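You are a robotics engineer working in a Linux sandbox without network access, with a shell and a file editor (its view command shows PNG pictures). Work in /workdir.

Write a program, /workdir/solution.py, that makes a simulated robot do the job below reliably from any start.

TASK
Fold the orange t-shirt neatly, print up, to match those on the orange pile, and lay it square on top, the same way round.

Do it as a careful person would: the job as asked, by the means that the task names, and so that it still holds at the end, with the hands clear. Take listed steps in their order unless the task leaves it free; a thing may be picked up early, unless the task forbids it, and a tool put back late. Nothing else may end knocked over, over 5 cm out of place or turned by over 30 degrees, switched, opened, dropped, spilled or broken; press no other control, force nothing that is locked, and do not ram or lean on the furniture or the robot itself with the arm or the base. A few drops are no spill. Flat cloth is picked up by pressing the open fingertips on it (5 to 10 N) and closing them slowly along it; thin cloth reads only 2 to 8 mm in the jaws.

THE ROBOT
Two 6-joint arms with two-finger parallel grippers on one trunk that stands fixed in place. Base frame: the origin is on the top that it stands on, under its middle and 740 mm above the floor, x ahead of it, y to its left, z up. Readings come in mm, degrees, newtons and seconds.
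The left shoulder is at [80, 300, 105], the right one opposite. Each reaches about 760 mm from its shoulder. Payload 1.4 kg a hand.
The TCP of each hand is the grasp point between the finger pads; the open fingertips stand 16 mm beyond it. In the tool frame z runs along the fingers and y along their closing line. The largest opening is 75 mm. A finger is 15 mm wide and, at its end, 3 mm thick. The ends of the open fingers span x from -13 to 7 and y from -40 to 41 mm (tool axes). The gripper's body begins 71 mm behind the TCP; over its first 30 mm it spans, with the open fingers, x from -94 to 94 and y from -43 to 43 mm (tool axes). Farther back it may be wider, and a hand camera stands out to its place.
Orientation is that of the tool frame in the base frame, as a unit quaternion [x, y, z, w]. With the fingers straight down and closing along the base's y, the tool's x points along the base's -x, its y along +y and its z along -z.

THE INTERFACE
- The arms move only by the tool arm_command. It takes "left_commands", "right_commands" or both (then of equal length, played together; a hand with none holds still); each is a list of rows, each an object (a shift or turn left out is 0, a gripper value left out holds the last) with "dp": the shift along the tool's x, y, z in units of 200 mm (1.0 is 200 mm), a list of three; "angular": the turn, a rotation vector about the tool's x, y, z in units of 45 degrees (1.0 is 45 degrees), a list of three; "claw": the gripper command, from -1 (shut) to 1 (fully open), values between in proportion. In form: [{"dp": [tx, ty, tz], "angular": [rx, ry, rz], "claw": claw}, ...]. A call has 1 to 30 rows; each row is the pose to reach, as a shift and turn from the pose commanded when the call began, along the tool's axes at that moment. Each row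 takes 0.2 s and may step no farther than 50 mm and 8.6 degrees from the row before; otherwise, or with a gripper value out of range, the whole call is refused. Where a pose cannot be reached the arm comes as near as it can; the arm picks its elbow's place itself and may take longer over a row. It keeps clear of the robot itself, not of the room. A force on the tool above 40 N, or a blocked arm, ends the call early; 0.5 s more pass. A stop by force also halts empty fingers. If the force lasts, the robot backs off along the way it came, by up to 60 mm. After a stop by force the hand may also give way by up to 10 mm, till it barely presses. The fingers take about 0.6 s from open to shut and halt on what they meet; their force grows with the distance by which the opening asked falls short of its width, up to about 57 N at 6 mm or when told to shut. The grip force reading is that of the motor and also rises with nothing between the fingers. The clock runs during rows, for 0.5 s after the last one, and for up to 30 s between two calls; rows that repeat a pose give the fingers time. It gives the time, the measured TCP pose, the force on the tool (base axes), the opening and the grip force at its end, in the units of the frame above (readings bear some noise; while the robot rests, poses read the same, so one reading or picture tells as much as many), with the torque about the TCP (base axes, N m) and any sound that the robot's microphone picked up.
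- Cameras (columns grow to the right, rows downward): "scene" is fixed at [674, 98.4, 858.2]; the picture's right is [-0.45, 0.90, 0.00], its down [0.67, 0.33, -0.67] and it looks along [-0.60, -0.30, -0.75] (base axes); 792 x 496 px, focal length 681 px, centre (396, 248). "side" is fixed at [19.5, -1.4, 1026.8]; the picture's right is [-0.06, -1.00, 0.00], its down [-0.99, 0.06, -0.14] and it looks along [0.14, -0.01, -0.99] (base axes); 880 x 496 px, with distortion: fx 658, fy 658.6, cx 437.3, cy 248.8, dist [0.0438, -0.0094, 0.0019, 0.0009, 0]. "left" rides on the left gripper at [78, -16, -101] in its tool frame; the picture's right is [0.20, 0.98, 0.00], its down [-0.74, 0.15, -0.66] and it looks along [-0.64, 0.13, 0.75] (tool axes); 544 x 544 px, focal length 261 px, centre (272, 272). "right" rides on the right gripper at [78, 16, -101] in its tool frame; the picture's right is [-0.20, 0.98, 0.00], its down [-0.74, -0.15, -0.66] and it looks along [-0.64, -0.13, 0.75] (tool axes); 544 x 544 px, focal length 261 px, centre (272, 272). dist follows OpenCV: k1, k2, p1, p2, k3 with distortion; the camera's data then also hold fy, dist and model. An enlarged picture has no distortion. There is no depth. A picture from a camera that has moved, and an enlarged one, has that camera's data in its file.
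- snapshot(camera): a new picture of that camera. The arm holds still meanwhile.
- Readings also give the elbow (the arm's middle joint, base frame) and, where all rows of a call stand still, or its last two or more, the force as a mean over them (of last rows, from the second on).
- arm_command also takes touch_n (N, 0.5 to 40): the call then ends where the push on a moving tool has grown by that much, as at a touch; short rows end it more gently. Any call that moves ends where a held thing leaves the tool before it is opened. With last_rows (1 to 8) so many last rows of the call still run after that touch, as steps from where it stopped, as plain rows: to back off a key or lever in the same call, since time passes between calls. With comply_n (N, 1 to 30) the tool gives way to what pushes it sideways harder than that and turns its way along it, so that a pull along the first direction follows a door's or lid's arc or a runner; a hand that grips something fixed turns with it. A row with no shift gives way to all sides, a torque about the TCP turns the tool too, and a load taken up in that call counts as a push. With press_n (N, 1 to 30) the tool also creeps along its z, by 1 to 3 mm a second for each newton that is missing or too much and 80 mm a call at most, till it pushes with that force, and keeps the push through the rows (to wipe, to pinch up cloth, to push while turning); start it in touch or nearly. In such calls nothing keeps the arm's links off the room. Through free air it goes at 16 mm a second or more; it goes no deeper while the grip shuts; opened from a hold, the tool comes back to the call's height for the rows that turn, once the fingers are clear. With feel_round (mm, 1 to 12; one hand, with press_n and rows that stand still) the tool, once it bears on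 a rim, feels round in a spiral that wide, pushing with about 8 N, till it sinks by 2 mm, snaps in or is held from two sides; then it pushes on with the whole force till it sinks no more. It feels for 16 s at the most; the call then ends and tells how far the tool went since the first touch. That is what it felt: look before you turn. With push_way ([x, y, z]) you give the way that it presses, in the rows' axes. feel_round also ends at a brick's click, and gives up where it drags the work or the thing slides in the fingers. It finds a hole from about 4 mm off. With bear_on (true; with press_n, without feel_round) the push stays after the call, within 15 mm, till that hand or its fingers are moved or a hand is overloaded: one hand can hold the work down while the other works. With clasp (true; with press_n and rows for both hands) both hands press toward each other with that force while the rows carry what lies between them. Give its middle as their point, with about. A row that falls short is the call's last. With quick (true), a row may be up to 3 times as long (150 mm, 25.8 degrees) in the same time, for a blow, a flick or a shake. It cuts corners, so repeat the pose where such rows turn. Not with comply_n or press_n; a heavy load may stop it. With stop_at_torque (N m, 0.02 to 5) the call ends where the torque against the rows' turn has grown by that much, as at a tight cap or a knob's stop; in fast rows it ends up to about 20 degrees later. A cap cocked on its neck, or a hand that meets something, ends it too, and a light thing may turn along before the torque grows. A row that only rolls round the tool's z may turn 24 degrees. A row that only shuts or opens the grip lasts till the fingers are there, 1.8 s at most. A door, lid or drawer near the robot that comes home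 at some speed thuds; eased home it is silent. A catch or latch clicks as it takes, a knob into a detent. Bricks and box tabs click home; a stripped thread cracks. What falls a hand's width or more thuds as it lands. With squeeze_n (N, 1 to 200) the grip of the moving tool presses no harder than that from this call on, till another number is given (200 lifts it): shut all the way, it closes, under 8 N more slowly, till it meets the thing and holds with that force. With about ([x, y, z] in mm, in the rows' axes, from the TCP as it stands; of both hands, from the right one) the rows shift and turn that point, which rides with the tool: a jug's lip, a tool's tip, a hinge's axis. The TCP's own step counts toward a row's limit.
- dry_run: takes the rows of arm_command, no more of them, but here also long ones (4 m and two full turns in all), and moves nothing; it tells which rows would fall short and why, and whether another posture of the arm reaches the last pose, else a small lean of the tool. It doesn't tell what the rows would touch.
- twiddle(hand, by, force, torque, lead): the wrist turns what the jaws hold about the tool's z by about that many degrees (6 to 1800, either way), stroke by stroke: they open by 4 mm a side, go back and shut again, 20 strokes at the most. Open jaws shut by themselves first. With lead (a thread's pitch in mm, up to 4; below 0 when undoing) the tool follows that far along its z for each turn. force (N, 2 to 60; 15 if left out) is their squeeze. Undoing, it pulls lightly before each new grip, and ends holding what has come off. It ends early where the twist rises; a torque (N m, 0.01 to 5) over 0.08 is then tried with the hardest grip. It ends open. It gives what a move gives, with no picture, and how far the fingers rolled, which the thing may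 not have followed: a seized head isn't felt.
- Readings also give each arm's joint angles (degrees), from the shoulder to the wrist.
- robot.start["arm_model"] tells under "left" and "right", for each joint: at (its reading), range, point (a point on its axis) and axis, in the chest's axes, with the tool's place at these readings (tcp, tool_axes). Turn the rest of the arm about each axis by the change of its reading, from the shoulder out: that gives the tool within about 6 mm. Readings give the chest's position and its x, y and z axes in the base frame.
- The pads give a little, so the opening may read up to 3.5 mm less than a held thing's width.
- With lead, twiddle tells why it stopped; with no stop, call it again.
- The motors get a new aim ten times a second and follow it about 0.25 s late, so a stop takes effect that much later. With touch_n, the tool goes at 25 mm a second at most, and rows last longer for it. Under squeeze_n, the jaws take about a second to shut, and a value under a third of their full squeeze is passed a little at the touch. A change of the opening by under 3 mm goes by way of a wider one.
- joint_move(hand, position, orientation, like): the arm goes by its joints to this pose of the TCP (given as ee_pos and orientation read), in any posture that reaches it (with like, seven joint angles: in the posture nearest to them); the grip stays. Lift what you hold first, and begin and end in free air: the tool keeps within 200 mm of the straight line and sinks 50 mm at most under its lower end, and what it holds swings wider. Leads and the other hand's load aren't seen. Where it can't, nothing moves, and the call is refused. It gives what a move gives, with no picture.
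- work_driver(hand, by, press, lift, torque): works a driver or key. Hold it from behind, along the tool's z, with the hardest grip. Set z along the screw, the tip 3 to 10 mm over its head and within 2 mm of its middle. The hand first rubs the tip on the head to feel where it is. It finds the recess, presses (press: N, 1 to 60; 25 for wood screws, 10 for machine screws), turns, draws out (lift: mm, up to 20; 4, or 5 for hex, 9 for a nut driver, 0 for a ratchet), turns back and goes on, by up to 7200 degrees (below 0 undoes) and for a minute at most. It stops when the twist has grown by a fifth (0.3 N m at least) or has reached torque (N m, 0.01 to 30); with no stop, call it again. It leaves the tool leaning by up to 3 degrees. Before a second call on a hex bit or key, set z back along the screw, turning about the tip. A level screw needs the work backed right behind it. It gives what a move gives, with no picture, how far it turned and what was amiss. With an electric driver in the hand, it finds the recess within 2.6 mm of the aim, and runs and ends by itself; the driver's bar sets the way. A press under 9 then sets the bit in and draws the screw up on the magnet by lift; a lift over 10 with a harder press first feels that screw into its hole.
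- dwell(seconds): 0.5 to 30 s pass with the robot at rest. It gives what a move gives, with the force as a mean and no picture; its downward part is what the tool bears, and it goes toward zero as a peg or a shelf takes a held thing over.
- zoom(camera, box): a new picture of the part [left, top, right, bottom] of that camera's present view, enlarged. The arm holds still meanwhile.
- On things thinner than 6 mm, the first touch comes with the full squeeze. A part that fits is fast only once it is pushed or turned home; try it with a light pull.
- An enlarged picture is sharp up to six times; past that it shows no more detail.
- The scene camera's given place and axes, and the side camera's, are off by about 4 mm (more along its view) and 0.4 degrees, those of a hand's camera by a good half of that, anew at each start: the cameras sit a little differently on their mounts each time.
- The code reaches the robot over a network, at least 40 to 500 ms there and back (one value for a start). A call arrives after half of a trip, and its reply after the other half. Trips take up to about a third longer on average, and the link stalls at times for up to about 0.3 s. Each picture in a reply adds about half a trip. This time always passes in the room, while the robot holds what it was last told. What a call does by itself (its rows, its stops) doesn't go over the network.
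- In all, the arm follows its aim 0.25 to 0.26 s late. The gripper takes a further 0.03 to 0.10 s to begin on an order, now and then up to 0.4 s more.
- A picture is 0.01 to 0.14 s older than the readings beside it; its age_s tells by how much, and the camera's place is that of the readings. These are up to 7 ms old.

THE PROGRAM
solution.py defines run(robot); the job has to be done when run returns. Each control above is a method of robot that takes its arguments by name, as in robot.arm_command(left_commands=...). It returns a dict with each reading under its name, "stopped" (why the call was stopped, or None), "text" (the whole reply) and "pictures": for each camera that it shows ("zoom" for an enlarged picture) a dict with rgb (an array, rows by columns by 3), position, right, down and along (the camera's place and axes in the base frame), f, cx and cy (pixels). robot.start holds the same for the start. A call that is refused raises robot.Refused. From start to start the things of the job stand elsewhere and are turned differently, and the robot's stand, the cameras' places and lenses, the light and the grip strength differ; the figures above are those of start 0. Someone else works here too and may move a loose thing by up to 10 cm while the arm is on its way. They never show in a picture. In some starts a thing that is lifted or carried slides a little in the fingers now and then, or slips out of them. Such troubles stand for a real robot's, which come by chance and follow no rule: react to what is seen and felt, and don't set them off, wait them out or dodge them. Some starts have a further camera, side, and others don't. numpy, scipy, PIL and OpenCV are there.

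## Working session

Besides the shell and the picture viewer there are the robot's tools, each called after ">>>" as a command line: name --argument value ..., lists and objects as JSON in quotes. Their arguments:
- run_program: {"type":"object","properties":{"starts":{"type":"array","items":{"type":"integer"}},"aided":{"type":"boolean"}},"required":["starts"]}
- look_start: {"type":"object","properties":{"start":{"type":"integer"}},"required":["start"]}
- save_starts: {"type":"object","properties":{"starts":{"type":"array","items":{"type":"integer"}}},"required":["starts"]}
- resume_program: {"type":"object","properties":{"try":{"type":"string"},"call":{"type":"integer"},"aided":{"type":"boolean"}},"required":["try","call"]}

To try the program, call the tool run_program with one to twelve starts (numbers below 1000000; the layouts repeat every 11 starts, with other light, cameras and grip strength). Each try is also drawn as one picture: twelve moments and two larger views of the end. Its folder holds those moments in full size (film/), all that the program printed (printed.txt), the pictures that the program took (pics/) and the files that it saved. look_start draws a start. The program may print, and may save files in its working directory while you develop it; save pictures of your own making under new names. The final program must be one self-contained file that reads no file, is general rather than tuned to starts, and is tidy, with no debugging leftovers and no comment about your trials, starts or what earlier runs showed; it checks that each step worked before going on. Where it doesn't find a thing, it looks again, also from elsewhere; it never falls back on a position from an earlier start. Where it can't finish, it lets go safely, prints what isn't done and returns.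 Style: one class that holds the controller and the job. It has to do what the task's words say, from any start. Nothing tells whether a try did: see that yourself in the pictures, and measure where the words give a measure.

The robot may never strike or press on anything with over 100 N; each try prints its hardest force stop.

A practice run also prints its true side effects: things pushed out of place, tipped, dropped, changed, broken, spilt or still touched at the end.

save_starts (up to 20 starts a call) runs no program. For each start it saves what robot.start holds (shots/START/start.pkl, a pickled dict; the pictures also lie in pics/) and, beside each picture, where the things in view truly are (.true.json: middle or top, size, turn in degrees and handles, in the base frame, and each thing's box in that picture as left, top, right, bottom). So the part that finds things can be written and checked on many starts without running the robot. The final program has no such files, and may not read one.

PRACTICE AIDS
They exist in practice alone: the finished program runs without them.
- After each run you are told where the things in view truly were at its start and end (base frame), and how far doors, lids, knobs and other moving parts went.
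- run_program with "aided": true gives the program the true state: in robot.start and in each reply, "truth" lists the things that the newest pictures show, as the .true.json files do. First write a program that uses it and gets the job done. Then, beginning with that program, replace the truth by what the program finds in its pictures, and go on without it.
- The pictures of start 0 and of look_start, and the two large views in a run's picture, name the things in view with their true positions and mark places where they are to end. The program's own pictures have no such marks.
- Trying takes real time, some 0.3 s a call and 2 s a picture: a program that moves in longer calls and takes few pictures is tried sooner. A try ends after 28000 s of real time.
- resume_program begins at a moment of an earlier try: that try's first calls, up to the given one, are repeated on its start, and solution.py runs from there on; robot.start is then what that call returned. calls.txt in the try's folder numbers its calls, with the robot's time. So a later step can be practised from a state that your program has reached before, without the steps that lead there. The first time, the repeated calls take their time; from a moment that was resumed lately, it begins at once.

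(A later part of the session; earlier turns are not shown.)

```bash
cd /workdir && cat src/d_job.py
```

```text
    # ------------------------------------------------------- spreading the shirt

    def pinch_tip(self, view, tip, hands=HANDS):
        """Pinch a tip with the hand that suits it best; gives that hand, or None after a miss."""
        grip = self.grip_at(view, tip)
        return next(iter(self.pinch_any(*({hand: grip} for hand in hands)) or [None]))

    def draw_out(self, hand):
        """Let the shirt hang from one hand, then trail it across the table."""
        def to(x, y, z):
            at = [x, SIDE[hand] * y, z]
            return {hand: {'at': at, 'yaw': self.outward(hand, at), 'lean': 0}}

        self.move(to(290, 50, 350), to(290, -30, 600))
        self.move(to(290, -30, 490), to(290, -30, 610), to(290, -30, 490), to(290, -30, 600), quick=True)
        self.move(to(270, -170, 540), to(310, 290, 60))

    def take_ends(self, view, tip):
        """Take the shirt by a tip and by the end that then hangs lowest; false where that fails."""
        hand = self.pinch_tip(view, tip)
        for again in (True, True, False):
            if not hand:
                return False
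            self.draw_out(hand)
            for _ in range(2):
                view = self.look()
                distance = np.linalg.norm(view['points'] - self.pose(hand)[0][:2], axis=1)
                other = self.pinch_tip(view, view['points'][np.argmax(distance)], [OTHER[hand]])
                if other:
                    break
            if other and distance.max() > (400 if again else 250):
                return True
            self.release([hand])
            hand = other
        self.release()
        return False

    def hang_up(self, height, creased=False):
        """Raise the held edge level in front of the robot, pull it taut and shake the shirt out; gives its length.

        For a crease the hands turn along with it; else they face ahead.
        """
        left, right = (self.aim[hand][:2] for hand in HANDS)
        span, turn = np.linalg.norm(left - right), wrap(heading(left - right) - 90)
        legs = []
        for share, z in ((.1, 200), (.4, height - 100), (.7, height), (1, height)):
            middle = (1 - share) * (left + right) / 2 + share * np.array([385, 0])
            legs.append({})
            for hand in HANDS:
                at = np.r_[middle + SIDE[hand] * span / 2 * towards(90 + (1 - share) * turn), z]
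                at[0] = np.clip(at[0], 150 + .35 * z, self.wall - 70)
                yaw = self.aim[hand][3] - (share * turn if creased else min(1.5 * share, 1) * self.aim[hand][3])
                legs[-1][hand] = {'at': at, 'yaw': self.rolled(hand, at, yaw), 'lean': 0}
        self.move(*legs)
        if not all(map(self.holds, HANDS)):
            raise RuntimeError('the shirt slipped from a hand')
        while span < 620:
            span += 40
            self.move({hand: {'at': [385, SIDE[hand] * span / 2, height]} for hand in HANDS})
            reached = self.pose('left')[0][1] - self.pose('right')[0][1]
            if span - reached > 20:
                break
        self.move(*({hand: {'at': [x, SIDE[hand] * (reached + 8) / 2, height]} for hand in HANDS}
                    for x in (310, 420, 310, 385)), quick=True)
        return reached + 8

    def lay_down(self, span, path, middle=0):
        """Take the hands, side by side, through (x, z) points."""
        self.move(*({hand: {'at': (at := [x, middle + SIDE[hand] * span / 2, z]), 'yaw': self.rolled(hand, at, self.aim[hand][3])}
                     for hand in HANDS} for x, z in path))

    def lay_across(self, away=False):
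        """Hang the shirt up from both hands and lay it down towards the robot, or away; true where a short edge is held."""
        span = self.hang_up(540)
        short = span < 375
        hang, far = (460, min(self.edge - 5, self.wall - 80, 500)) if short else (370, min(self.limit, 500))
        near = (115 if far > 460 else 100) + np.clip(span - 350, 0, 200) * .55
        first, last = (175, far) if away else (far, near)
        middle = (first + last) / 2 if short else last
        height, slack = hang - abs(middle - first), max(hang - 50 - abs(last - first), 0)
        self.lay_down(span, [(first, hang + 60), (first, hang), (middle, max(height, 50)),
                             (middle, max(height - slack, 50)), (last, 50)])
        return short

    def better_grip(self, view):
        """With the shirt laid down in both hands, take one step towards holding both hem corners.

        A hem that lies free is taken at once; a free hem corner pairs with the one that is held;
        holding both sleeves frees the hem. False where no such grip was got.
        """
        ends = {hand: self.pose(hand)[0][:2] for hand in HANDS}
        hem = self.find_hem(view)
        if hem:
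            self.release(rest=False)
            return self.pinch_hem(view, hem)
        sleeve, corner = self.find_sleeve(view), self.find_corner(view, ends)
        tip = sleeve[0] if sleeve else view['points'][np.argmax(view['points'][:, 0])]
        hand = min(HANDS, key=lambda h: np.linalg.norm(ends[h] - (sleeve[1] if sleeve else tip)))
        if sleeve and np.linalg.norm(ends[hand] - tip) > 310:
            hand = OTHER[hand]
        elif corner and not (sleeve and np.linalg.norm(corner[0] - tip) < 60):
            tip, hand = corner[0], OTHER[corner[1]]
        elif tip[0] < ends[hand][0] + 90:
            return False
        self.release([hand], rest=False)
        return bool(self.pinch_tip(view, tip, [hand]))

    def pinch_hem(self, view, corners):
        corners = sorted(corners, key=lambda corner: -corner[1])
        return bool(self.pinch_any({hand: self.grip_at(view, corner) for hand, corner in zip(HANDS, corners)}))

    def open_out(self, attempt):
        """Work round the shirt till it lies flat, print up; gives the heading of its hem, or None."""
        view = self.look()
        hem, sleeve = self.find_hem(view), self.find_sleeve(view)
        outermost = view['points'][np.argmax(view['points'] @ towards(70 * np.sin(2.4 * attempt)))]
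        down = None
        if self.pinch_hem(view, hem) if hem else self.take_ends(view, sleeve[0] if sleeve and attempt else outermost):
            for _ in range(7):
                short = self.lay_across()
                view = self.look()
                _, slack, body, sleeves = self.fit_pattern(view, 180)
                if short and body < 32 and sleeves < 72 and slack < 160:
                    down = 180 if self.find_flask(view) is not None else 0
                    if not down:
                        self.lay_across(away=True)
                    break
                if not self.better_grip(view):
                    break
            self.release()
        return down

    # ----------------------------------------------------------------- folding

    def centred(self, view, down):
        """The lie of a shirt with its hem towards `down`, by its print."""
        flask = self.find_flask(view)
        if flask is None:
            raise RuntimeError('the print does not show')
        return np.r_[flask - FLASK_DOWN * towards(down), down]

    def halve(self, down):
        """Hang the flat shirt up by its middle and lay it with its lower half under; gives it as measure does."""
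        view = self.look()
        lie = self.centred(view, self.fit_pattern(view, down)[0][2])
        across, along = self.in_pattern(lie, view['points']).T
        sides = np.percentile(across[np.abs(along - MIDDLE - 10) < 10], [1, 99])
        if np.abs(np.abs(sides) - HEM[0]).max() > 45:
            raise RuntimeError('the shirt does not lie flat')
        spots = sorted(self.on_table(lie, np.c_[sides + [30, -30], [MIDDLE] * 2]), key=lambda spot: -spot[1])
        if not self.pinch_any({hand: (spot, lie[2] + 90) for hand, spot in zip(HANDS, spots)},
                              play=10, least=TWO_LAYERS, view=view):
            raise RuntimeError('the middle could not be pinched')
        span, way = self.hang_up(330, creased=True), towards(down)[0]
        self.lay_down(span, [(310 + way * (110 - back), z) for back, z in HALVING], way * self.hem_side * 85)
        self.release()
        return self.measure(down)

    def measure(self, down):
        """The shirt folded in half, with its fold roughly towards `down`: the view of it, its pose and its length."""
        view = self.look(10)
        slices = np.arange(-85, 86, 10)
        for _ in range(3):
            lie = self.centred(view, down)
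            across, along = self.in_pattern(lie, view['points']).T
            ends = np.array([along[np.abs(across - middle) < 3].max(initial=0) for middle in slices])
            slope, bottom = np.polyfit(slices, ends, 1)
            down += np.degrees(np.arctan(slope))
        top = np.percentile(along[np.abs(across) < 75], .3)
        self.note('measured', lie, top, bottom, np.std(ends), across.min(), across.max())
        self.stage('half', self.on_table(lie, (0, 120)), 270)
        if abs(bottom - top - FOLDED_LENGTH) > 20 or not -22 < top < 18 or np.std(ends) > 7:
            raise RuntimeError('the shirt did not fold neatly in half')
        return {'view': view, 'pose': np.r_[self.on_table(lie, (0, (top + bottom) / 2)), down + 180],
                'length': bottom - top, 'flask': FLASK_DOWN - (top + bottom) / 2}

    def take_side(self, half, side, turn):
        """Pinch both ends of the fold line on the shirt's left (1) or right side, in a way that allows for a turn.

        Gives the hold: the line's middle with the collar's heading, and the hands' places and yaws from there.
        """
        line = np.r_[self.on_packet(half['pose'], (0, side * SIDE_FOLD)), half['pose'][2]]
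        ends = dict(zip(HANDS[::-self.hem_side], ([half['length'] / 2 - 48, 0], [13 - half['length'] / 2, 0])))
        grips = {}
        for hand, end in ends.items():
            spot = self.on_packet(line, end)
            back = min(line[2], line[2] + 180, key=lambda yaw: abs(wrap(yaw + turn / 2 - self.outward(hand, spot))))
            grips[hand] = spot, back
        errors = self.pinch_any(grips, lift=20, play=12, backs=[0], least=FOUR_LAYERS, view=half['view'])
        if not errors:
            raise RuntimeError('the side could not be pinched')
        return {'line': line, 'side': side, 'ends': {hand: np.array(end) for hand, end in ends.items()},
                'errors': {hand: self.in_packet(line, line[:2] + error) for hand, error in errors.items()},
                'yaws': {hand: self.aim[hand][3] - line[2] for hand in HANDS}}

    def stop(self, hold, line, z, error=0):
        """The hands' (place, yaw) for holding the shirt's side along a line, with a share of their error at the pinch."""
        tips = {hand: np.r_[self.on_packet(line, end + (1 - error) * 5 * unit(end) - error * hold['errors'][hand]), z]
                for hand, end in hold['ends'].items()}
        return {hand: (tip, self.rolled(hand, tip, hold['yaws'][hand] + line[2])) for hand, tip in tips.items()}

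    def follow(self, legs):
        """Carry the cloth in both hands leg by leg, making up for the arms' sag but not for the cloth's pull."""
        for leg in legs:
            along = unit(leg['left']['at'] - leg['right']['at'])
            pull = (self.lag('left') - self.lag('right')) @ along / 2 * along
            self.move({**{hand: {**leg[hand], 'at': leg[hand]['at'] + .7 * (self.lag(hand) - SIDE[hand] * pull)}
                          for hand in HANDS}, 'step': 25})
            if not all(map(self.holds, HANDS)):
                raise RuntimeError('the shirt slipped from a hand')

    def fold_sides(self, hold, target, path, height=0):
        """Hang the shirt up by the held side and lay it at a pose: the other side first, then the body back over it.

        The held side's sleeve trails under the body. Gives the hands' last goals.
        """
        begin, side = hold['line'], hold['side']
        target = np.r_[target[:2], begin[2] + wrap(target[2] - begin[2])]
        lines = [np.r_[self.on_packet(target, (0, side * (SIDE_FOLD - back))), target[2]] for back, _ in path]
        peeled = np.r_[self.on_packet(begin, (0, -side * 90)), begin[2]]
        stops = [self.stop(hold, begin + k * (peeled - begin), hold.get('height', 0) + z, 1)
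                 for k, z in ((.2, 70), (.5, 130), (.8, 190), (1, 250), (1, 310), (1, 365))]
        stops += [self.stop(hold, peeled + k * (lines[0] - peeled), height + path[0][1], 1 - k)
                  for k in np.linspace(0, 1, 2 + int(abs(target[2] - begin[2]) / 10))]
        legs = self.keep_apart(stops + [self.stop(hold, line, height + z) for line, (_, z) in zip(lines[1:], path[1:])])
        self.move(*({**leg, 'step': 30} for leg in legs[:len(stops)]))
        self.stage('hang', target, 300)
        self.follow(legs[len(stops):len(stops) + 3])
        self.stage('zed', target, 220)
        self.follow(legs[len(stops) + 3:] + legs[-1:])
        self.stage('lay', target, 200)
        self.release()
        hold.update(line=lines[-1], height=height, errors=dict.fromkeys(HANDS, np.zeros(2)))
        return legs[-1]

    def set_aside(self, half):
        """Lay the halved shirt sideways, off the pile's side, which leaves the middle of the table to the pile."""
        target = np.array([min(self.limit - 8, 440) - SIDE_FOLD, -160 * self.pile_side, -90 * self.hem_side])
        self.fold_sides(self.take_side(half, self.hem_side, wrap(target[2] - half['pose'][2])), target, ASIDE)
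        return self.measure(target[2] + 180)

    def prepare(self, attempt):
        """Get the shirt flat, folded in half and set aside; gives it as measure does, or None."""
        down = self.open_out(attempt)
        return None if down is None else self.set_aside(self.halve(down))

    # --------------------------------------------------------------- the pile

    @property
    def near_hand(self):
        return HANDS[self.pile_side < 0]

    @staticmethod
    def on_packet(pose, point):
        """A point (towards the collar, to the left of that) of a folded shirt at pose (x, y, heading of the collar)."""
        return pose[:2] + point[0] * towards(pose[2]) + point[1] * towards(pose[2] + 90)

    @staticmethod
    def in_packet(pose, points):
        return (points - pose[:2]) @ towards(pose[2] + np.array([0, 90])).T

    def beyond(self, pose, points):
        """How far points lie outside a folded shirt at that pose."""
        return (np.abs(self.in_packet(pose, points)) - [FOLDED_LENGTH / 2, FOLDED_WIDTH / 2]).max(-1)

    def viewpoint(self, hand, centre, radius):
        """A goal from which the hand's camera sees a disc past the fingers, as nearly from above as may be."""
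        picture = self.robot.start['pictures'][hand]
        at, axes = (np.array(self.robot.start[hand + '_ee_pos']),
                    Rotation.from_quat(self.robot.start[hand + '_orientation']).as_matrix())
        mount = axes.T @ (picture['position'] - at)
        optics = axes.T @ np.array([picture[axis] for axis in ('right', 'down', 'along')]).T
< truncated lines 273-281 >
...at + axes @ mount
        ray = (rim - eye[:, None]) @ (axes @ optics)
        column, row = (ray[..., k] / np.maximum(ray[..., 2], 1) * picture['f'] for k in (0, 1))
        outside = np.maximum.reduce([np.abs(column) - picture['cx'] + 15, -row - picture['cy'] + 15, row + 25]).max(1)
        cost = 5 * np.maximum(outside, 0) + np.linalg.norm(eye[:, :2] - centre, axis=1) + .3 * z
        k = np.argmin(np.where(self.free(hand, at, axes), cost, np.inf))
        return {'at': at[k], 'yaw': yaw[k], 'lean': lean[k], 'jaw': 75}

    def overlook(self, hand, near, top, radius=185):
        """The folded shirt near a place, from above: its pose and its points as (towards the collar, left); or None."""
        self.swing(hand, self.viewpoint(hand, near, radius))
        picture = self.snapshot(hand)
        flask, collar, points = self.read_print(picture, near, top)
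        if collar is None:
            return None
        pose, eye = np.r_[self.on_packet(np.r_[flask, collar], -FLASK), collar], np.asarray(picture['position'])
        return pose, self.in_packet(pose, points + (points - eye[:2]) * 14 / (eye[2] - top))  # The outline lies lower.

    def find_pile(self):
        """Look for the pile on both sides of the robot; it settles which way round the shirt is folded."""
        shown = sum(self.top_view(self.snapshot(camera), PILE_TOP)[0] * np.sign(MAP_Y) * (np.abs(np.abs(MAP_Y) - 550) < 130)
                    for camera in self.cameras).sum()
        for x, hand in product((170, 330, 60), sorted(HANDS, key=lambda hand: -SIDE[hand] * shown)):
            found = self.overlook(hand, np.array([x, 530 * SIDE[hand]]), PILE_TOP, 230)
            self.swing(hand, self.resting(hand))
            if found and SIDE[hand] * found[0][1] > 300:
                self.pile, self.pile_side = found[0], SIDE[hand]
                self.hem_side = SIDE[hand] if abs(wrap(self.pile[2])) < 90 else -SIDE[hand]
                return True
        return False

    def locate_top(self, top):
        """The pile's uppermost shirt, as overlook gives it. Its print is also read from close by, where tilt does not tell."""
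        hand, near, found = self.near_hand, self.pile[:2], None
        for radius, aside in ((185, 0), (215, 0), (250, 60), (250, -60)):
            found = self.overlook(hand, near + [aside, 0], top, radius) or found
            if found and np.linalg.norm(found[0][:2] - near) < 45:
                break
            near = found[0][:2] if found else near
        if not found:
            raise RuntimeError('the print on the pile does not show')
        flask = self.on_packet(found[0], FLASK)
        yaw = self.outward(hand, flask)
        self.swing(hand, {'at': np.r_[flask + 30 * towards(yaw), top + 60], 'yaw': yaw, 'lean': 0, 'jaw': 75})
        close = self.read_print(self.snapshot(hand), flask, top)[0]
        if close is not None and np.linalg.norm(close - flask) < 55:
            found[0][:2] += close - flask
        return found

    def locate_pile(self):
        """Update the pile's pose; gives the points of all that is orange there."""
        seen, points = self.locate_top(self.top)
        collar = self.pile[2] + wrap(seen[2] - self.offset[2] - self.pile[2])
        self.pile = np.r_[self.on_packet(np.r_[seen[:2], collar], -self.offset), collar]
        return self.on_packet(seen, points.T[..., None])

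    def stroke(self, pose, shift):
        """How the near hand slides the pile by a shift, its fingers square to a side and in line with the middle.

        Gives (cost, first goal, last place), with the fingertips at the height of the table.
        """
        hand, way, distance = self.near_hand, heading(shift), np.linalg.norm(shift)
        skew = wrap(way - pose[2], 90)
        half = (FOLDED_LENGTH if abs(wrap(way - pose[2], 180)) < 45 else FOLDED_WIDTH) / 2
        tips = pose[:2] + (np.linspace(-35, distance, 5) - (half + 8) / np.cos(np.radians(skew)))[:, None] * towards(way)
        foot = BASE[hand][:2] + np.array(list(product((-35, 35), np.arange(-100, 101, 25))))
        room = self.beyond(pose, foot - np.linspace(0, 1, 11)[:, None, None] * shift).min(1)
        room = room.min() + max(25 - room[0], 0)
        if room < 0 or cdist(tips, foot).min() < 70 or cdist(tips, BASE[hand][None, :2]).min() < 160:
            return np.inf, None, None
        tip, back = (grid.ravel() for grid in np.meshgrid(np.arange(-25, 6, 5.), (0, 180)))
        outward = self.outward(hand, tips[2])
        yaw, lean = outward + wrap(way - skew + back - outward), tip[:, None] * towards(way - skew)
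        axes = np.repeat(tool_axes(yaw, lean), 5, 0)
        at = np.tile(np.c_[tips, np.zeros(5)], (len(yaw), 1)) - 16 * axes[:, :, 2]
        cost = ((tip - 4) / np.where(back, 9, 4)) ** 2 + (skew / 18) ** 2 + np.exp(3 - room / 6)
        cost[~self.free(hand, at + 8 * UP, axes).reshape(-1, 5).all(1)] = np.inf
        k = np.argmin(cost)
        return cost[k], {'at': at[5 * k], 'yaw': yaw[k], 'lean': lean[k], 'jaw': 75}, at[5 * k + 4]

    def next_stroke(self, goal):
        """The shift that begins the best way of one or two strokes round the arm's foot to a pose; None where none helps."""
        start, offset = np.r_[self.pile[:2], goal[2]], goal[:2] - self.pile[:2]
        ways = towards(goal[2] + np.add.outer(np.arange(0, 360, 90), np.arange(-28, 29, 7)))
        routes = [[way * (way @ offset)] for way in ways.reshape(-1, 2) if way @ offset > 15]
        for side, turn in product(range(4), (1, 3)):
            for pair in map(np.array, product(ways[side], ways[(side + turn) % 4])):
                lengths = np.linalg.solve(pair.T, offset)
                if lengths.min() > 25:
                    routes.append(pair * lengths[:, None])
        best = (offset @ offset / 150, None)
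        for shifts in routes:
            cost, pose = np.sum((offset - np.sum(shifts, 0)) ** 2) / 150, start
            for shift in shifts:
                if cost < best[0]:
                    cost += 2.5 + self.stroke(pose, shift)[0]
                    pose = pose + np.r_[shift, 0]
            if cost < best[0]:
                best = cost, shifts[0]
        return best[1]

    def feel_table(self, hand, goal):
        """Lower the fingertips to a goal on the table; gives the height that they read there, or None on the pile."""
        above = goal['at'] + (self.top + 45) * UP
        self.swing(hand, {**goal, 'at': above})
        for height in sorted({self.top - 20, PILE_TOP - 20, 0}, reverse=True):
            self.move({hand: {'at': goal['at'] + height * UP}, 'step': 15})
            if self.lag(hand)[2] < -18:
                self.move({hand: {'at': above}})
                return None
        self.move({hand: {'by': -14 * UP}})
        return self.pose(hand)[0][2] - goal['at'][2]

    def push(self, begin, end):
        """Push the pile's lowest shirt along, with the open fingertips just clear of the table, where they would jam."""
        hand, way = self.near_hand, unit(end - begin['at'])
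        for back in (0, 25):
            start = begin['at'] - back * way
            floor = self.feel_table(hand, {**begin, 'at': start})
            if floor is not None:
                break
        else:
            raise RuntimeError('the fingers came down on the pile')
        height = floor + 13
        self.move({hand: {'at': start + height * UP}})
        with suppress(RuntimeError):  # A stroke that is stopped is made up for by the next one.
            for at in np.linspace(start, end + 8 * way, 2 + int(np.linalg.norm(end - start) / 45))[1:]:
                self.move({hand: {'at': at + height * UP}, 'step': 15})
                jammed = self.lag(hand) @ way > 28
                height = max(height + (3 if jammed else .5 * (floor + 7 + at[2] - self.pose(hand)[0][2])), floor + 9)
        self.move({hand: {'by': 5 * UP - 35 * way}}, {hand: {'by': (self.top + 35) * UP}})

    def slide_pile(self, goal):
        """Slide the pile as near to a pose as strokes bring it; gives its points as last seen."""
        points = self.locate_pile() if self.unsure else None
        for _ in range(9):
            shift = self.next_stroke(goal)
            if shift is None:
                break
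            _, begin, end = self.stroke(np.r_[self.pile[:2], goal[2]], shift)
            left = shift * (.45 if np.linalg.norm(shift) > 215 else 0)  # A long way is checked midway.
            self.unsure = True
            self.push(begin, end - np.r_[left, 0])
            self.pile = np.r_[self.pile[:2] + shift - left, goal[2]]
            points = self.locate_pile()
        self.unsure = False
        self.swing(self.near_hand, self.resting(self.near_hand))
        return points

    def fetch_pile(self, half):
        """Slide the pile up to the halved shirt, where both hands reach it one behind the other."""
        self.locate_pile()
        if self.home is None:
            self.home = self.pile
        x = 325 + .3 * self.pile_side * wrap(self.home[2], 180)
        places = [np.array([x, self.pile_side * y, self.home[2]]) for y in range(115, 201, 5)]
        cloth = half['view']['outline']
        self.slide_pile(next((place for place in places if self.beyond(place, cloth).min() > 45), places[-1]))

    def return_pile(self):
        """Slide the pile back to where it stood; true where it is there."""
        self.slide_pile(self.home)
        return np.linalg.norm(self.pile[:2] - self.home[:2]) < 35

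    # ----------------------------------------------------------------- stacking

    def misfit(self, half):
        """How the folded shirt lies on the pile: the shift and turn that it is off by, and its worst measure in mm."""
        seen, points = self.locate_top(PACKET_TOP)
        self.swing(self.near_hand, self.resting(self.near_hand))
        self.top, self.offset = PACKET_TOP, np.r_[self.in_packet(self.pile, seen[:2]), wrap(seen[2] - self.pile[2])]
        size = np.array([FOLDED_LENGTH, FOLDED_WIDTH]) / 2
        outline = np.percentile(self.in_packet(self.pile, self.on_packet(seen, points.T[..., None])), [.2, 99.8], axis=0)
        over = outline * [[-1], [1]] - size
        flask = self.in_packet(self.pile, self.on_packet(seen, FLASK)) + [half['flask'], 0]
        shift = (flask + over[1] - over[0]) / 2
        worst = max(over.max(), .8 * np.abs(flask).max(), 2 * abs(self.offset[2]), over.sum(0).max() - 8)
        self.stage('laid', self.pile, 190)
        self.note('laid', self.offset, 'flask', flask, 'over', over, worst)
        return np.r_[shift, self.offset[2]], worst

    def stack(self, half):
        """Fold the halved shirt's sides under as it is laid on the pile, and again where it is off; true where it lies square."""
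        self.fetch_pile(half)
        half, target = self.measure(half['pose'][2] + 180), self.pile
        hold = self.take_side(half, -self.hem_side, wrap(target[2] - half['pose'][2]))
        for count in range(3):
            goals = self.fold_sides(hold, target, STACKING, PILE_TOP)
            off, worst = self.misfit(half)
            if worst < self.RELAY or worst > 60 or count == 2:
                break
            if not self.attempt(self.pinch_again, goals):
                worst = self.misfit(half)[1]
                break
            target = np.r_[self.on_packet(target, -off), target[2] - off[2]]
        return worst < 24

    RELAY = 20

    def pinch_again(self, goals):
        """Take the folded shirt on the pile again where the hands let go of it."""
        if not self.hover({hand: {**goal, 'at': goal['at'] + 55 * UP, 'jaw': JAW} for hand, goal in goals.items()}):
            raise RuntimeError('the hands cannot get back to the side')
        self.pinch(goals, PILE_TOP, 20)
        if not all(map(self.holds, HANDS)):
            raise RuntimeError('the side could not be pinched')
        return True

    def clear_pile(self):
        """Take the shirt off the pile, or from beside it, and set it down in the middle of the table."""
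        view = self.look()
        away = self.beyond(self.pile, view['points'])
        if away.max() > 90:
            hand = self.pinch_tip(view, view['points'][np.argmax(away)])
        else:
            grips = ({self.near_hand: (self.pile[:2], self.pile[2] + turn)} for turn in (0, 90))
            hand = self.pinch_any(*grips, height=PILE_TOP + 10) and self.near_hand
        if not hand:
            return False
        for at in (np.r_[self.aim[hand][:2], 250], [290, 120 * self.pile_side, 560], [300, -60 * self.pile_side, 560],
                   [300, -60 * self.pile_side, 110]):
            self.move({hand: {'at': self.ahead(at), 'yaw': self.outward(hand, self.ahead(at)), 'lean': 0}})
        self.release([hand])
        self.top, self.offset, self.unsure = PILE_TOP, np.zeros(3), True
        return True

    # ------------------------------------------------------------------ the job

    def stage(self, *a):
        pass

    note = stage

    def attempt(self, step, *arguments):
        """A step's result; where it goes wrong, the hands let go and return to rest, and the result is None."""
        try:
            return step(*arguments)
        except (RuntimeError, self.robot.Refused) as trouble:
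            print('Trouble:', trouble)
            self.recover()
            return None

    def job(self):
        """Fold and stack the shirt, afresh where it does not come out right; gives what is left undone."""
        self.move({hand: self.resting(hand) for hand in HANDS})
        self.rest_joints = {hand: self.state[hand + '_joint angles'] for hand in HANDS}
        self.survey_table()
        if not any(self.attempt(self.find_pile) for _ in range(2)):
            return 'the pile was not found, so the shirt is not folded'
        for tries_left in range(self.TRIES - 1, -1, -1):
            half = next(filter(None, (self.attempt(self.prepare, attempt) for attempt in range(8))), None)
            if not half:
                return 'the shirt could not be folded neatly and is not on the pile'
            square = self.attempt(self.stack, half)
            if not square and tries_left:
                any(self.attempt(self.clear_pile) for _ in range(3))
            if self.home is not None and not any(self.attempt(self.return_pile) for _ in range(3)):
                return 'the pile is not back in its place' + ('' if square else ', and the shirt is not square on it')
            if square:
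                return None
        return 'the shirt does not lie square on the pile'

    TRIES = 4

    def run(self):
        try:
            undone = self.job()
        except (RuntimeError, self.robot.Refused) as trouble:
            undone = f'the work was broken off: {trouble}'
            with suppress(RuntimeError, self.robot.Refused):
                self.recover()
        print(f'Not done: {undone}.' if undone else 'The shirt lies folded on its pile.')


def run(robot):
    ShirtFolder(robot).run()
```

```bash
cd /workdir && cat src/z_dev.py; cat dev/mock.py; cat /tmp/t4.py; cat dev/lg.sh; cat dev/ed.py
```

```text
import os, pickle, time, traceback
class Spy:
    def __init__(s,robot): s.r=robot; s.start=robot.start; s.Refused=robot.Refused; s.n=0; s.f=open('log.txt','w'); s.t0=time.time(); s.truth=None; s.pile=None; s.piles={}; s.clock=0; s.note(robot.start)
    def note(s,r):
        for t in r.get('truth') or []:
            if t['name']=='orange t-shirt': s.truth=t
            if t['name'].startswith('folded'): s.piles[t['centre'][2]>22]=t
            if t['name'].startswith('folded') and t['centre'][2]>22: s.pile=t
    def say(s,*a): print(*[np.round(x,1).tolist() if isinstance(x,(np.ndarray,float,np.floating)) else x for x in a],file=s.f,flush=True)
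    def __getattr__(s,name):
        def call(**k):
            r=getattr(s.r,name)(**k); s.n+=1; s.note(r); s.clock=r.get('clock') or s.clock
            odd=[l[:260] for l in r['text'].split('\n') if not l.startswith(('left_','right_','left joints','right joints','stops so','chest','clock','truth'))]
            if name=='arm_command':
                import sys; fr=sys._getframe(); names=[]
                while fr: names.append(fr.f_code.co_name); fr=fr.f_back
                hs=[h for h in HANDS if h+'_commands' in k]
                s.say('#%d'%s.n,'/'.join([n for n in names if n not in('call','move','wrapped')][:2][::-1]),len(k[hs[0]+'_commands']),'t=%.0f/%.0f'%(s.clock,time.time()-s.t0),*['%s%s F%s w%s'%(h[0],np.int_(r[h+'_ee_pos']).tolist(),np.int_(r[h+'_contact_force']).tolist(),r[h+'_grip_width']) for h in hs],odd or '')
            elif name not in('snapshot','zoom') and 'every row' not in r['text']: s.say('#%d'%s.n,name,odd)
            return r
        return call
class Dev(ShirtFolder):
    def px(s,p): return int((860-p[1])/2),int((680-p[0])/2)
    def flush(s):
        if getattr(s,'im',None) is not None: cv2.imwrite(s.imname,s.im[20:330,230:630])
    def look(s,*a):
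        import sys; v=super().look(*a); r=s.robot; who=sys._getframe(1).f_code.co_name
        s.im=np.ascontiguousarray(v['rgb'][...,::-1]); s.imname='v%03d_%s.png'%(r.n,who)
        if r.truth:
            for p,t in zip(r.truth['own_corners']+[r.truth['neck']],'HHSSN'): cv2.putText(s.im,t,(s.px(p)[0]-3,s.px(p)[1]+3),0,0.3,(255,255,255),1)
            r.say('   T',np.int_(r.truth['own_corners']).tolist(),np.int_(r.truth['neck']).tolist(),r.truth['lies_open'],r.truth['top_z'])
        r.say('   look',who,'area',v['mask'].sum()*4,'print',v['print'].sum())
        pickle.dump(dict(mask=np.packbits(v['mask']),seen=np.packbits(v['seen']),rgb=cv2.imencode('.jpg',v['rgb'],[1,97])[1],truth=r.truth,edge=s.edge,wall=s.wall),open(s.imname[:-3]+'pkl','wb'))
        s.flush(); return v
    def fit_pattern(s,v,down,whole):
        lie,k,b,sl=super().fit_pattern(v,down,whole); s.robot.say('   fit',down,lie,float(k),float(b),float(sl))
        if b<55:
            P=np.vstack([PATTERN[::-1]*[-1,1],PATTERN]); P=P-np.outer(P[:,1]>260,[0,k])
            cv2.polylines(s.im,[np.array([s.px(p) for p in s.on_table(lie,P)])],False,(0,255,0),1); cv2.putText(s.im,'%.0f %.0f %.0f'%(k,b,sl),(470,45+20*whole),0,.7,(0,255,255),1); s.flush()
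        return lie,k,b,sl
    def pinch_any(s,*c,**k):
        for g in c[0].values(): cv2.circle(s.im,s.px(g[0]),6,(255,255,0),2)
        s.flush(); o=super().pinch_any(*c,**k)
        if not o: s.robot.say('   NOPINCH',c)
        return o
    def hang_up(s,*a,**k):
        if s.robot.clock>s.t0+s.limit_t and a[0]>500 or s.robot.clock>s.t0+s.limit_t+150: raise TimeoutError
        o=super().hang_up(*a,**k); s.robot.say('   span',o)
        if a[0]<500: cv2.imwrite('z%03d_hang.jpg'%s.robot.n,s.snapshot('scene')['rgb'][...,::-1])
        return o
    limit_t=270
    def pinch(s,goals,*a):
        ok=super().pinch(goals,*a); s.robot.say('   PINCH',ok,*[(h,np.int_(g['at'][:2]).tolist(),int(g.get('yaw',0)),np.int_(g.get('lean',0)).tolist()) for h,g in goals.items()]); return ok
    def measure(s,*a):
        o=super().measure(*a); s.robot.say('   measured',o['lie'],o['length'],'w',np.ptp(o['edges'],axis=1).mean(),np.int_(o['edges'][::len(o['edges'])//10].T).tolist()); return o
    def stage(s,name,pose,half):
        s.closeup(name,pose,half,50 if name in('hang','lay1','laid') else 10); s.robot.say('   STAGE',name,s.robot.truth)
    def note(s,*a):
        s.robot.say('   NOTE',*a); s.robot.say('   slabs',s.slabs(),'believed',s.pile)
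    def slabs(s): return [np.int_(np.r_[t['centre'][:2],wrap(t['yaw']+90)]).tolist() for k,t in sorted(s.robot.piles.items())]
    def read_print(s,p,near,top):
        o=super().read_print(p,near,top); n=s.robot.n; cv2.imwrite('h%03d.jpg'%n,p['rgb'][...,::-1]); pickle.dump(dict(p=p,near=near,top=top,piles=s.robot.piles,truth=s.robot.truth,pose={h:s.pose(h) for h in HANDS}),open('h%03d.pkl'%n,'wb'))
        s.robot.say('   read',o[0],o[1],o[2] is not None and len(o[2])*4); return o
    def aim_error(s,hand,view,spot):
        snap=s.snapshot; p=snap(hand); s.snapshot=lambda c:p; o=super().aim_error(hand,view,spot); del s.snapshot; n=s.robot.n
        cv2.imwrite('a%03d.jpg'%n,p['rgb'][...,::-1]); pickle.dump(dict(p=p,mask=view['mask'],spot=spot,hand=hand,pose={h:s.pose(h) for h in HANDS}),open('a%03d.pkl'%n,'wb')); s.robot.say('   aim',hand,o); return o
    def return_pile(s):
        return True if s.SKIP else super().return_pile()
    SKIP=True
    def fetch_pile(s,p):
        if s.t0>100 and s.HEM:
            s.locate_pile(); s.home=s.pile; s.slide_pile(np.r_[310,-285,s.pile[2]]); s.pile=s.pile+[0,0,180]
        else: super().fetch_pile(p)
    HEM=-1
    def sight_pile(s):
        o=super().sight_pile(); s.robot.say('   sighted',np.array(o),'by hand',s.pile,'slabs',s.slabs()); return o
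    def locate_pile(s,*a):
        o=super().locate_pile(*a); s.robot.say('   located',s.pile,'slabs',s.slabs()); return o
    def push(s,b,e):
        w=unit((e-b['at'])[:2]); s.robot.say('   push',int(heading(w)),int(np.linalg.norm(e-b['at'])-35),'skew',int(wrap(heading(w)-s.pile[2],90)),'lean',int(round(np.linalg.norm(b['lean'])*np.sign(b['lean']@w))),'from',s.pile); super().push(b,e)
    def next_stroke(s,goal):
        s.robot.say('   route',goal); return super().next_stroke(goal)
    def feel_table(s,*a):
        o=super().feel_table(*a); s.robot.say('   floor',o); return o
    def neat(s,t,length):
        o=super().neat(t,length); s.robot.say('   neat',o); return o or abs(t['length']-length)<60 and np.ptp(t['edges'],axis=1).mean()<260
    def attempt(s,step,*a):
        try: return step(*a)
        except (RuntimeError,s.robot.Refused) as e:
            s.robot.say('   TROUBLE',step.__name__,str(e)[:200]); print('Trouble %.0f:'%s.robot.clock,step.__name__,str(e)[:100]); s.recover()
    TRIES=1
    RELAY=20
    def closeup(s,name,c,half=200,z=10):
        for cam in s.cameras:
            p=s.robot.start['pictures'][cam]; P=np.array([[c[0]+i*half,c[1]+j*half,z] for i in(-1,1) for j in(-1,1)]); u,v,_=s.project(p,P); h,w=p['rgb'].shape[:2]
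            box=[int(max(u.min(),0)),int(max(v.min(),0)),int(min(u.max(),w)),int(min(v.max(),h))]
            if box[2]-box[0]>40 and box[3]-box[1]>40:
                q=s.robot.zoom(camera=cam,box=box)['pictures']['zoom']; nm='z%03d_%s_%s'%(s.robot.n,name,cam); cv2.imwrite(nm+'.jpg',q['rgb'][...,::-1],[1,97])
                pickle.dump(dict(p={k:v for k,v in q.items() if k!='rgb'},pose={h:s.pose(h) for h in HANDS},truth=s.robot.truth,piles=s.robot.piles,pile=s.pile),open(nm+'.pkl','wb'))
    def job(s):
        s.t0=s.robot.start['clock']; o=super().job(); s.closeup('end',s.pile,190,50); print('t',s.robot.clock); return o
    def find_pile(s):
        o=super().find_pile()
        if s.t0>100 and s.HEM: s.hem_side=s.HEM
        s.robot.say('edge',s.edge,s.wall,s.pile,s.pile_side,s.hem_side); return o
def run(robot):
    spy=Spy(robot)
    if 'left' not in (robot.start.get('pictures') or {}) or 'scene' not in robot.start['pictures']:
        spy.start=dict(robot.start); spy.start['pictures']={c:spy.snapshot(camera=c)['pictures'][c] for c in('side','scene','left','right')}
    try: Dev(spy).run()
    except TimeoutError: print('out of time')
    except Exception: print(traceback.format_exc()[-700:])
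"""kinematic stand-in: checks reach and arm-to-arm gaps of every planned move"""
import os,sys,pickle,numpy as np
exec(''.join(open('/workdir/src/'+f).read() for f in ('a_head.py','b_motion.py','c_vision.py','d_job.py')))
class R:
    Refused=KeyError
    def __init__(s,st): s.start=st; s.p={h:(np.array(st[h+'_ee_pos']),Rotation.from_quat(st[h+'_orientation']).as_matrix()) for h in HANDS}; s.t=0; s.span=500; s.verbose=True
    def dry_run(s,**k):
        n=len(next(iter(k.values()))); B={}
        for h in HANDS:
            p,A=s.p[h]; rows=k.get(h+'_commands',[dict(dp=[0,0,0],angular=[0,0,0])]*n)
            B[h]=solve_arm(h,np.array([p+A@np.array(r['dp'])*200 for r in rows]),np.array([A@Rotation.from_rotvec(np.radians(np.array(r['angular'])*45)).as_matrix() for r in rows]))[1]
        gap=min((cdist(l[:,:3],r[:,:3])-l[:,3:]-r[:,3]).min() for l,r in zip(B['left'],B['right']))
        if gap<15: print('   dry short',int(gap))
        return dict(text='ok' if gap>=15 else 'short')
    def joint_move(s,hand,position,orientation,like):
        print('   JOINT MOVE'); s.p[hand]=(np.array(position,float),Rotation.from_quat(orientation).as_matrix()); return s.out
    def arm_command(s,quick=False,**k):
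        P={h:[s.p[h]] for h in HANDS}; n=len(next(iter(k.values())))
        for h in HANDS:
            p,A=s.p[h]
            for i in range(n):
                r=k[h+'_commands'][i] if h+'_commands' in k else dict(dp=[0,0,0],angular=[0,0,0])
                q=(p+A@np.array(r['dp'])*200,A@Rotation.from_rotvec(np.radians(np.array(r['angular'])*45)).as_matrix())
                d=np.linalg.norm(q[0]-P[h][-1][0]); a=np.degrees(Rotation.from_matrix(q[1]@P[h][-1][1].T).magnitude())
                assert d<=50*(3 if quick else 1) and a<=8.6*(3 if quick else 1),(d,a)
                P[h].append(q)
            s.p[h]=P[h][-1]
        B={h:solve_arm(h,np.array([a for a,b in P[h]]),np.array([b for a,b in P[h]])) for h in HANDS}
        gap=[(cdist(l[:,:3],r[:,:3])-l[:,3:]-r[:,3]).min() for l,r in zip(B['left'][1],B['right'][1])]
        kk=np.argmin(gap); l,r=B['left'][1][kk],B['right'][1][kk]; D=cdist(l[:,:3],r[:,:3])-l[:,3:]-r[:,3]; ij=np.unravel_index(D.argmin(),D.shape); NM=['up']*5+['fore']*6+['wr0','motor','wr','wr2']+['rail']*2+['body']*2+['cam0','cam']+['fin']*2
        pair=(NM[ij[0]],np.int_(l[ij[0],:3]).tolist(),NM[ij[1]],np.int_(r[ij[1],:3]).tolist()) if min(gap)<25 else ''
        low=min((B[h][1][:,:-2,2]-B[h][1][:,:-2,3]).min() for h in HANDS)
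        s.t+=n*.2+.8; fr=sys._getframe(2).f_code.co_name
        tilt={h:int(np.degrees(np.arccos(np.clip(-s.p[h][1][2,2],-1,1)))) for h in HANDS}
        if s.verbose or min(gap)<25 or low<-15 or not all(B[h][0].all() for h in HANDS): print(' ',fr,n,'gap %.0f@%d low %.0f'%(min(gap),np.argmin(gap),low),'bad',[int((~B[h][0]).sum()) for h in HANDS],*[(np.int_(s.p[h][0]).tolist(),tilt[h]) for h in HANDS],pair)
        out=dict(stopped=None,text='')
        for h in HANDS: out.update({h+'_ee_pos':s.p[h][0],h+'_orientation':Rotation.from_matrix(s.p[h][1]).as_quat(),h+'_grip_width':6.6})
        d=out['left_ee_pos'][1]-out['right_ee_pos'][1]
        if fr=='hang_up' and d>s.span: out['left_ee_pos']=out['left_ee_pos']-[0,(d-s.span)/2,0]; out['right_ee_pos']=out['right_ee_pos']+[0,(d-s.span)/2,0]
        s.out=out; return out
def poly(P):
    m=np.zeros(MAP_X.shape,'u1'); cv2.fillPoly(m,[np.int32(np.c_[(860-P[:,1])/2,(680-P[:,0])/2].round())],1); mask=m>0
    b=max(cv2.findContours(m,cv2.RETR_EXTERNAL,cv2.CHAIN_APPROX_NONE)[0],key=len)[:,0]; b=np.c_[MAP_X[b[:,1],0],MAP_Y[0,b[:,0]]]
    return dict(height=5,mask=mask,seen=np.ones_like(mask),outline=resample(ndimage.gaussian_filter1d(b,1.2,axis=0,mode='wrap'),4),points=np.c_[MAP_X[mask],MAP_Y[mask]],print=np.zeros(3),outside=CELL*(ndimage.distance_transform_edt(~mask)-ndimage.distance_transform_edt(mask)))
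full=np.vstack([PATTERN[::-1]*[-1,1],PATTERN]); clip=lambda lo,hi,b=999:np.c_[np.clip(full[:,0],lo,hi),np.minimum(full[:,1],b)]
PILES=[(450,np.inf,(205,520,180)),(550,550,(106,-549,30)),(600,600,(123,-561,3)),(600,600,(192,-582,-13)),(497,np.inf,(271,509,182)),(600,600,(187,-554,31)),(600,600,(207,-536,16)),(600,600,(240,-520,-1)),(600,600,(176,-505,17)),(600,600,(111,-567,-20)),(600,600,(180,-536,30))]
def make(edge,wall,verbose,side=-1):
    r=R(pickle.load(open('/workdir/shots/0/start.pkl','rb'))); r.verbose=verbose; F=ShirtFolder(r); F.edge=edge; F.wall=wall; F.limit=min(edge-12,wall-56); F.hem_side=side; F.rest_joints=dict(left=0,right=0); 
    F.aim_error=lambda *a:np.zeros(2); F.rim=lambda *a:np.zeros((0,2)); F.snapshot=lambda c:0; F.move({h:F.resting(h) for h in HANDS}); return r,F
def front(edge,wall,verbose,along):
    r,F=make(edge,wall,verbose,int(os.environ.get('SIDE',1))); F.pile_side=1 if wall>1e4 else -1; F.look=lambda *a:poly(F.on_table(np.array([340,250,-90.]),clip(-105,105))); side=F.hem_side
    def hold(a,b,span):
        r.span=span; assert F.pinch_any({'left':a,'right':b}); print('lay',F.lay_across())
    hold(([310,290],-90),([300,-150],90),520); F.release(rest=False); hold(([F.limit-10,150],-135),([F.limit-10,-150],135),340)
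    lie=np.array([545,0,180.-9*side]); lie[:2]=np.array([115,0])-HEM[1]*towards(lie[2])*.97
    v=poly(F.on_table(lie,full)); lie=F.fit_pattern(v,180-9*side,True); print(lie); r.span=414
    assert F.turn_sideways(v,lie[0])
    near=np.clip(F.limit-330,155,185)
    lie=np.array([near+100,-(240+near/2-42)*side,side*93.]); v=poly(F.on_table(lie,clip(-107,999))); print(lie,F.fit_pattern(v,90*side,False))
    F.turn_over(v,lie); lie[2]=side*90; v=poly(F.on_table(lie,clip(-102,999))); F.fold_far_side(v,lie,np.array([102,94]))
    v=poly(F.on_table(lie,clip(-102,102))); strip=F.measure(v,lie); l2=lie.copy(); l2[1]=np.sign(l2[1])*135; F.look=lambda *a:poly(F.on_table(l2,clip(-102,102)))
    print('half',F.fold_in_half(v,strip))
def back(edge,wall,pile,verbose):
    side=int(os.environ.get('SIDE',1))
    r,F=make(edge,wall,verbose,side); T=dict(pile=np.array(pile,float),err=np.array([4,-8,2.]),top=None)
    F.pile_side=int(np.sign(pile[1])); near=np.clip(F.limit-330,155,185); lie=np.array([near+100,-side*float(os.environ.get('Y',130)),side*90.]); v=poly(F.on_table(lie,clip(-105,105,244)))
    F.neat=lambda *s:True; F.look=lambda *a:v; strip=F.measure(v,lie)
    F.snapshot=lambda c:dict(position=np.array([0,0,1e5])); F.top_view=lambda p,h:(MAP_Y*pile[1]>0,);  F.feel_table=lambda h,g:(ft(h,g),5)[1]
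    def rp(p,near,top):
        P=T['pile'] if T['top'] is None else np.r_[F.on_packet(T['pile'],T['top']),T['pile'][2]+T['top'][2]]
        return F.on_packet(P,FLASK),P[2],F.on_packet(P,np.array(list(product((-122,0,122),(-107,107)))).T[...,None])
    F.read_print=rp
    pu=F.push; ft=ShirtFolder.feel_table.__get__(F); lp=F.lay_on_pile
    def push(b,e):
        w=unit((e-b['at'])[:2]); d=np.linalg.norm(e-b['at'])-35; print('  push',int(heading(w)),int(d),'skew',int(wrap(heading(w)-F.pile[2],90)),'lean',int(round(np.linalg.norm(b['lean'])*np.sign(b['lean']@w))),'yaw',int(b['yaw']),'from',F.pile); pu(b,e); T['pile'][:2]+=d*w
    def lay(begin,held,target,grips,again):
        o=lp(begin,held,target,grips,again); P=np.r_[F.on_packet(target,(-84,0)),target[2]]+T['err']; T['top']=np.r_[F.in_packet(T['pile'],P[:2]),P[2]-T['pile'][2]]; return o
    F.push=push; F.lay_on_pile=lay; F.note=print
    F.pile=np.array(pile,float); hand=F.near_hand
    print(F.find_pile(),F.hem_side); F.hem_side=side; print('stack',F.stack(strip)); print('back',F.return_pile(),T['pile'],r.t)
if __name__=='__main__':
  import traceback
  np.set_printoptions(precision=1,suppress=True,legacy='1.25')
  if 'f' in sys.argv[1]:
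   for i,a in enumerate([(600,600),(550,550),(450,np.inf),(497,np.inf)]):
    for al in (0,):
     print('==',a,al)
     try: front(*a,i==0 and al==0,al)
     except (RuntimeError,AssertionError) as e: print('ERR',traceback.format_exc()[-500:])
  if 'b' in sys.argv[1]:
   for i,a in enumerate(PILES):
     if os.environ.get('ONLY') and str(i) not in os.environ['ONLY'].split(): continue
     print('==',i,a)
     try: back(*a,str(i) in sys.argv[2:])
     except (RuntimeError,AssertionError) as e: print('ERR',traceback.format_exc()[-400:])
exec(open('/tmp/t3.py').read().split("import os\n")[0])
Dev=ShirtFolder
exec(open('/workdir/src/z_exp.py').read())
for name in ('p1','p2'):
    print('==',name)
    r,F=make(600,600,False,-1); F.__class__=Exp; F.shot=lambda *a:print('shot',a[0]); r.span=420
    flat=poly(F.on_table(np.array([304,249,-95.]),clip(-110,999)))
    if name=='p1':
        l=np.array([280,210,-90.]); views=[flat,poly(F.on_table(l,clip(-104,999))),poly(F.on_table(l,clip(-102,102))),poly(F.on_table(np.array([280,-125,90.]),clip(-104,104,244)))]
    else:
        l=np.array([312,188,-90.]); views=[flat,poly(F.on_table(l,clip(-100,100))),poly(F.on_table(np.array([435,0,180.]),clip(-104,104,244)))]
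    it=iter(views+views[-1:]); F.look=lambda *a:next(it)
    try: getattr(F,name)()
    except RuntimeError as e: print('ERR',e)
#!/bin/bash
grep -v -E "push/|feel_table|swing|   read |slabs \[|route|floor|/travel|hang_up/|/release " $1/log.txt | sed "s/STAGE \([a-z0-9]*\).*own_corners/STAGE \1/; s/'lies_open.*top_z/top_z/" | cut -c1-${2:-200}
def sub(f,a,b):
    f='/workdir/src/'+f; s=open(f).read(); assert s.count(a)==1,(f,a,s.count(a)); open(f,'w').write(s.replace(a,b))
def between(f,a,b,new):
    f='/workdir/src/'+f; s=open(f).read(); i=s.index(a); j=s.index(b,i) if b else len(s); open(f,'w').write(s[:i]+new+s[j:])
```

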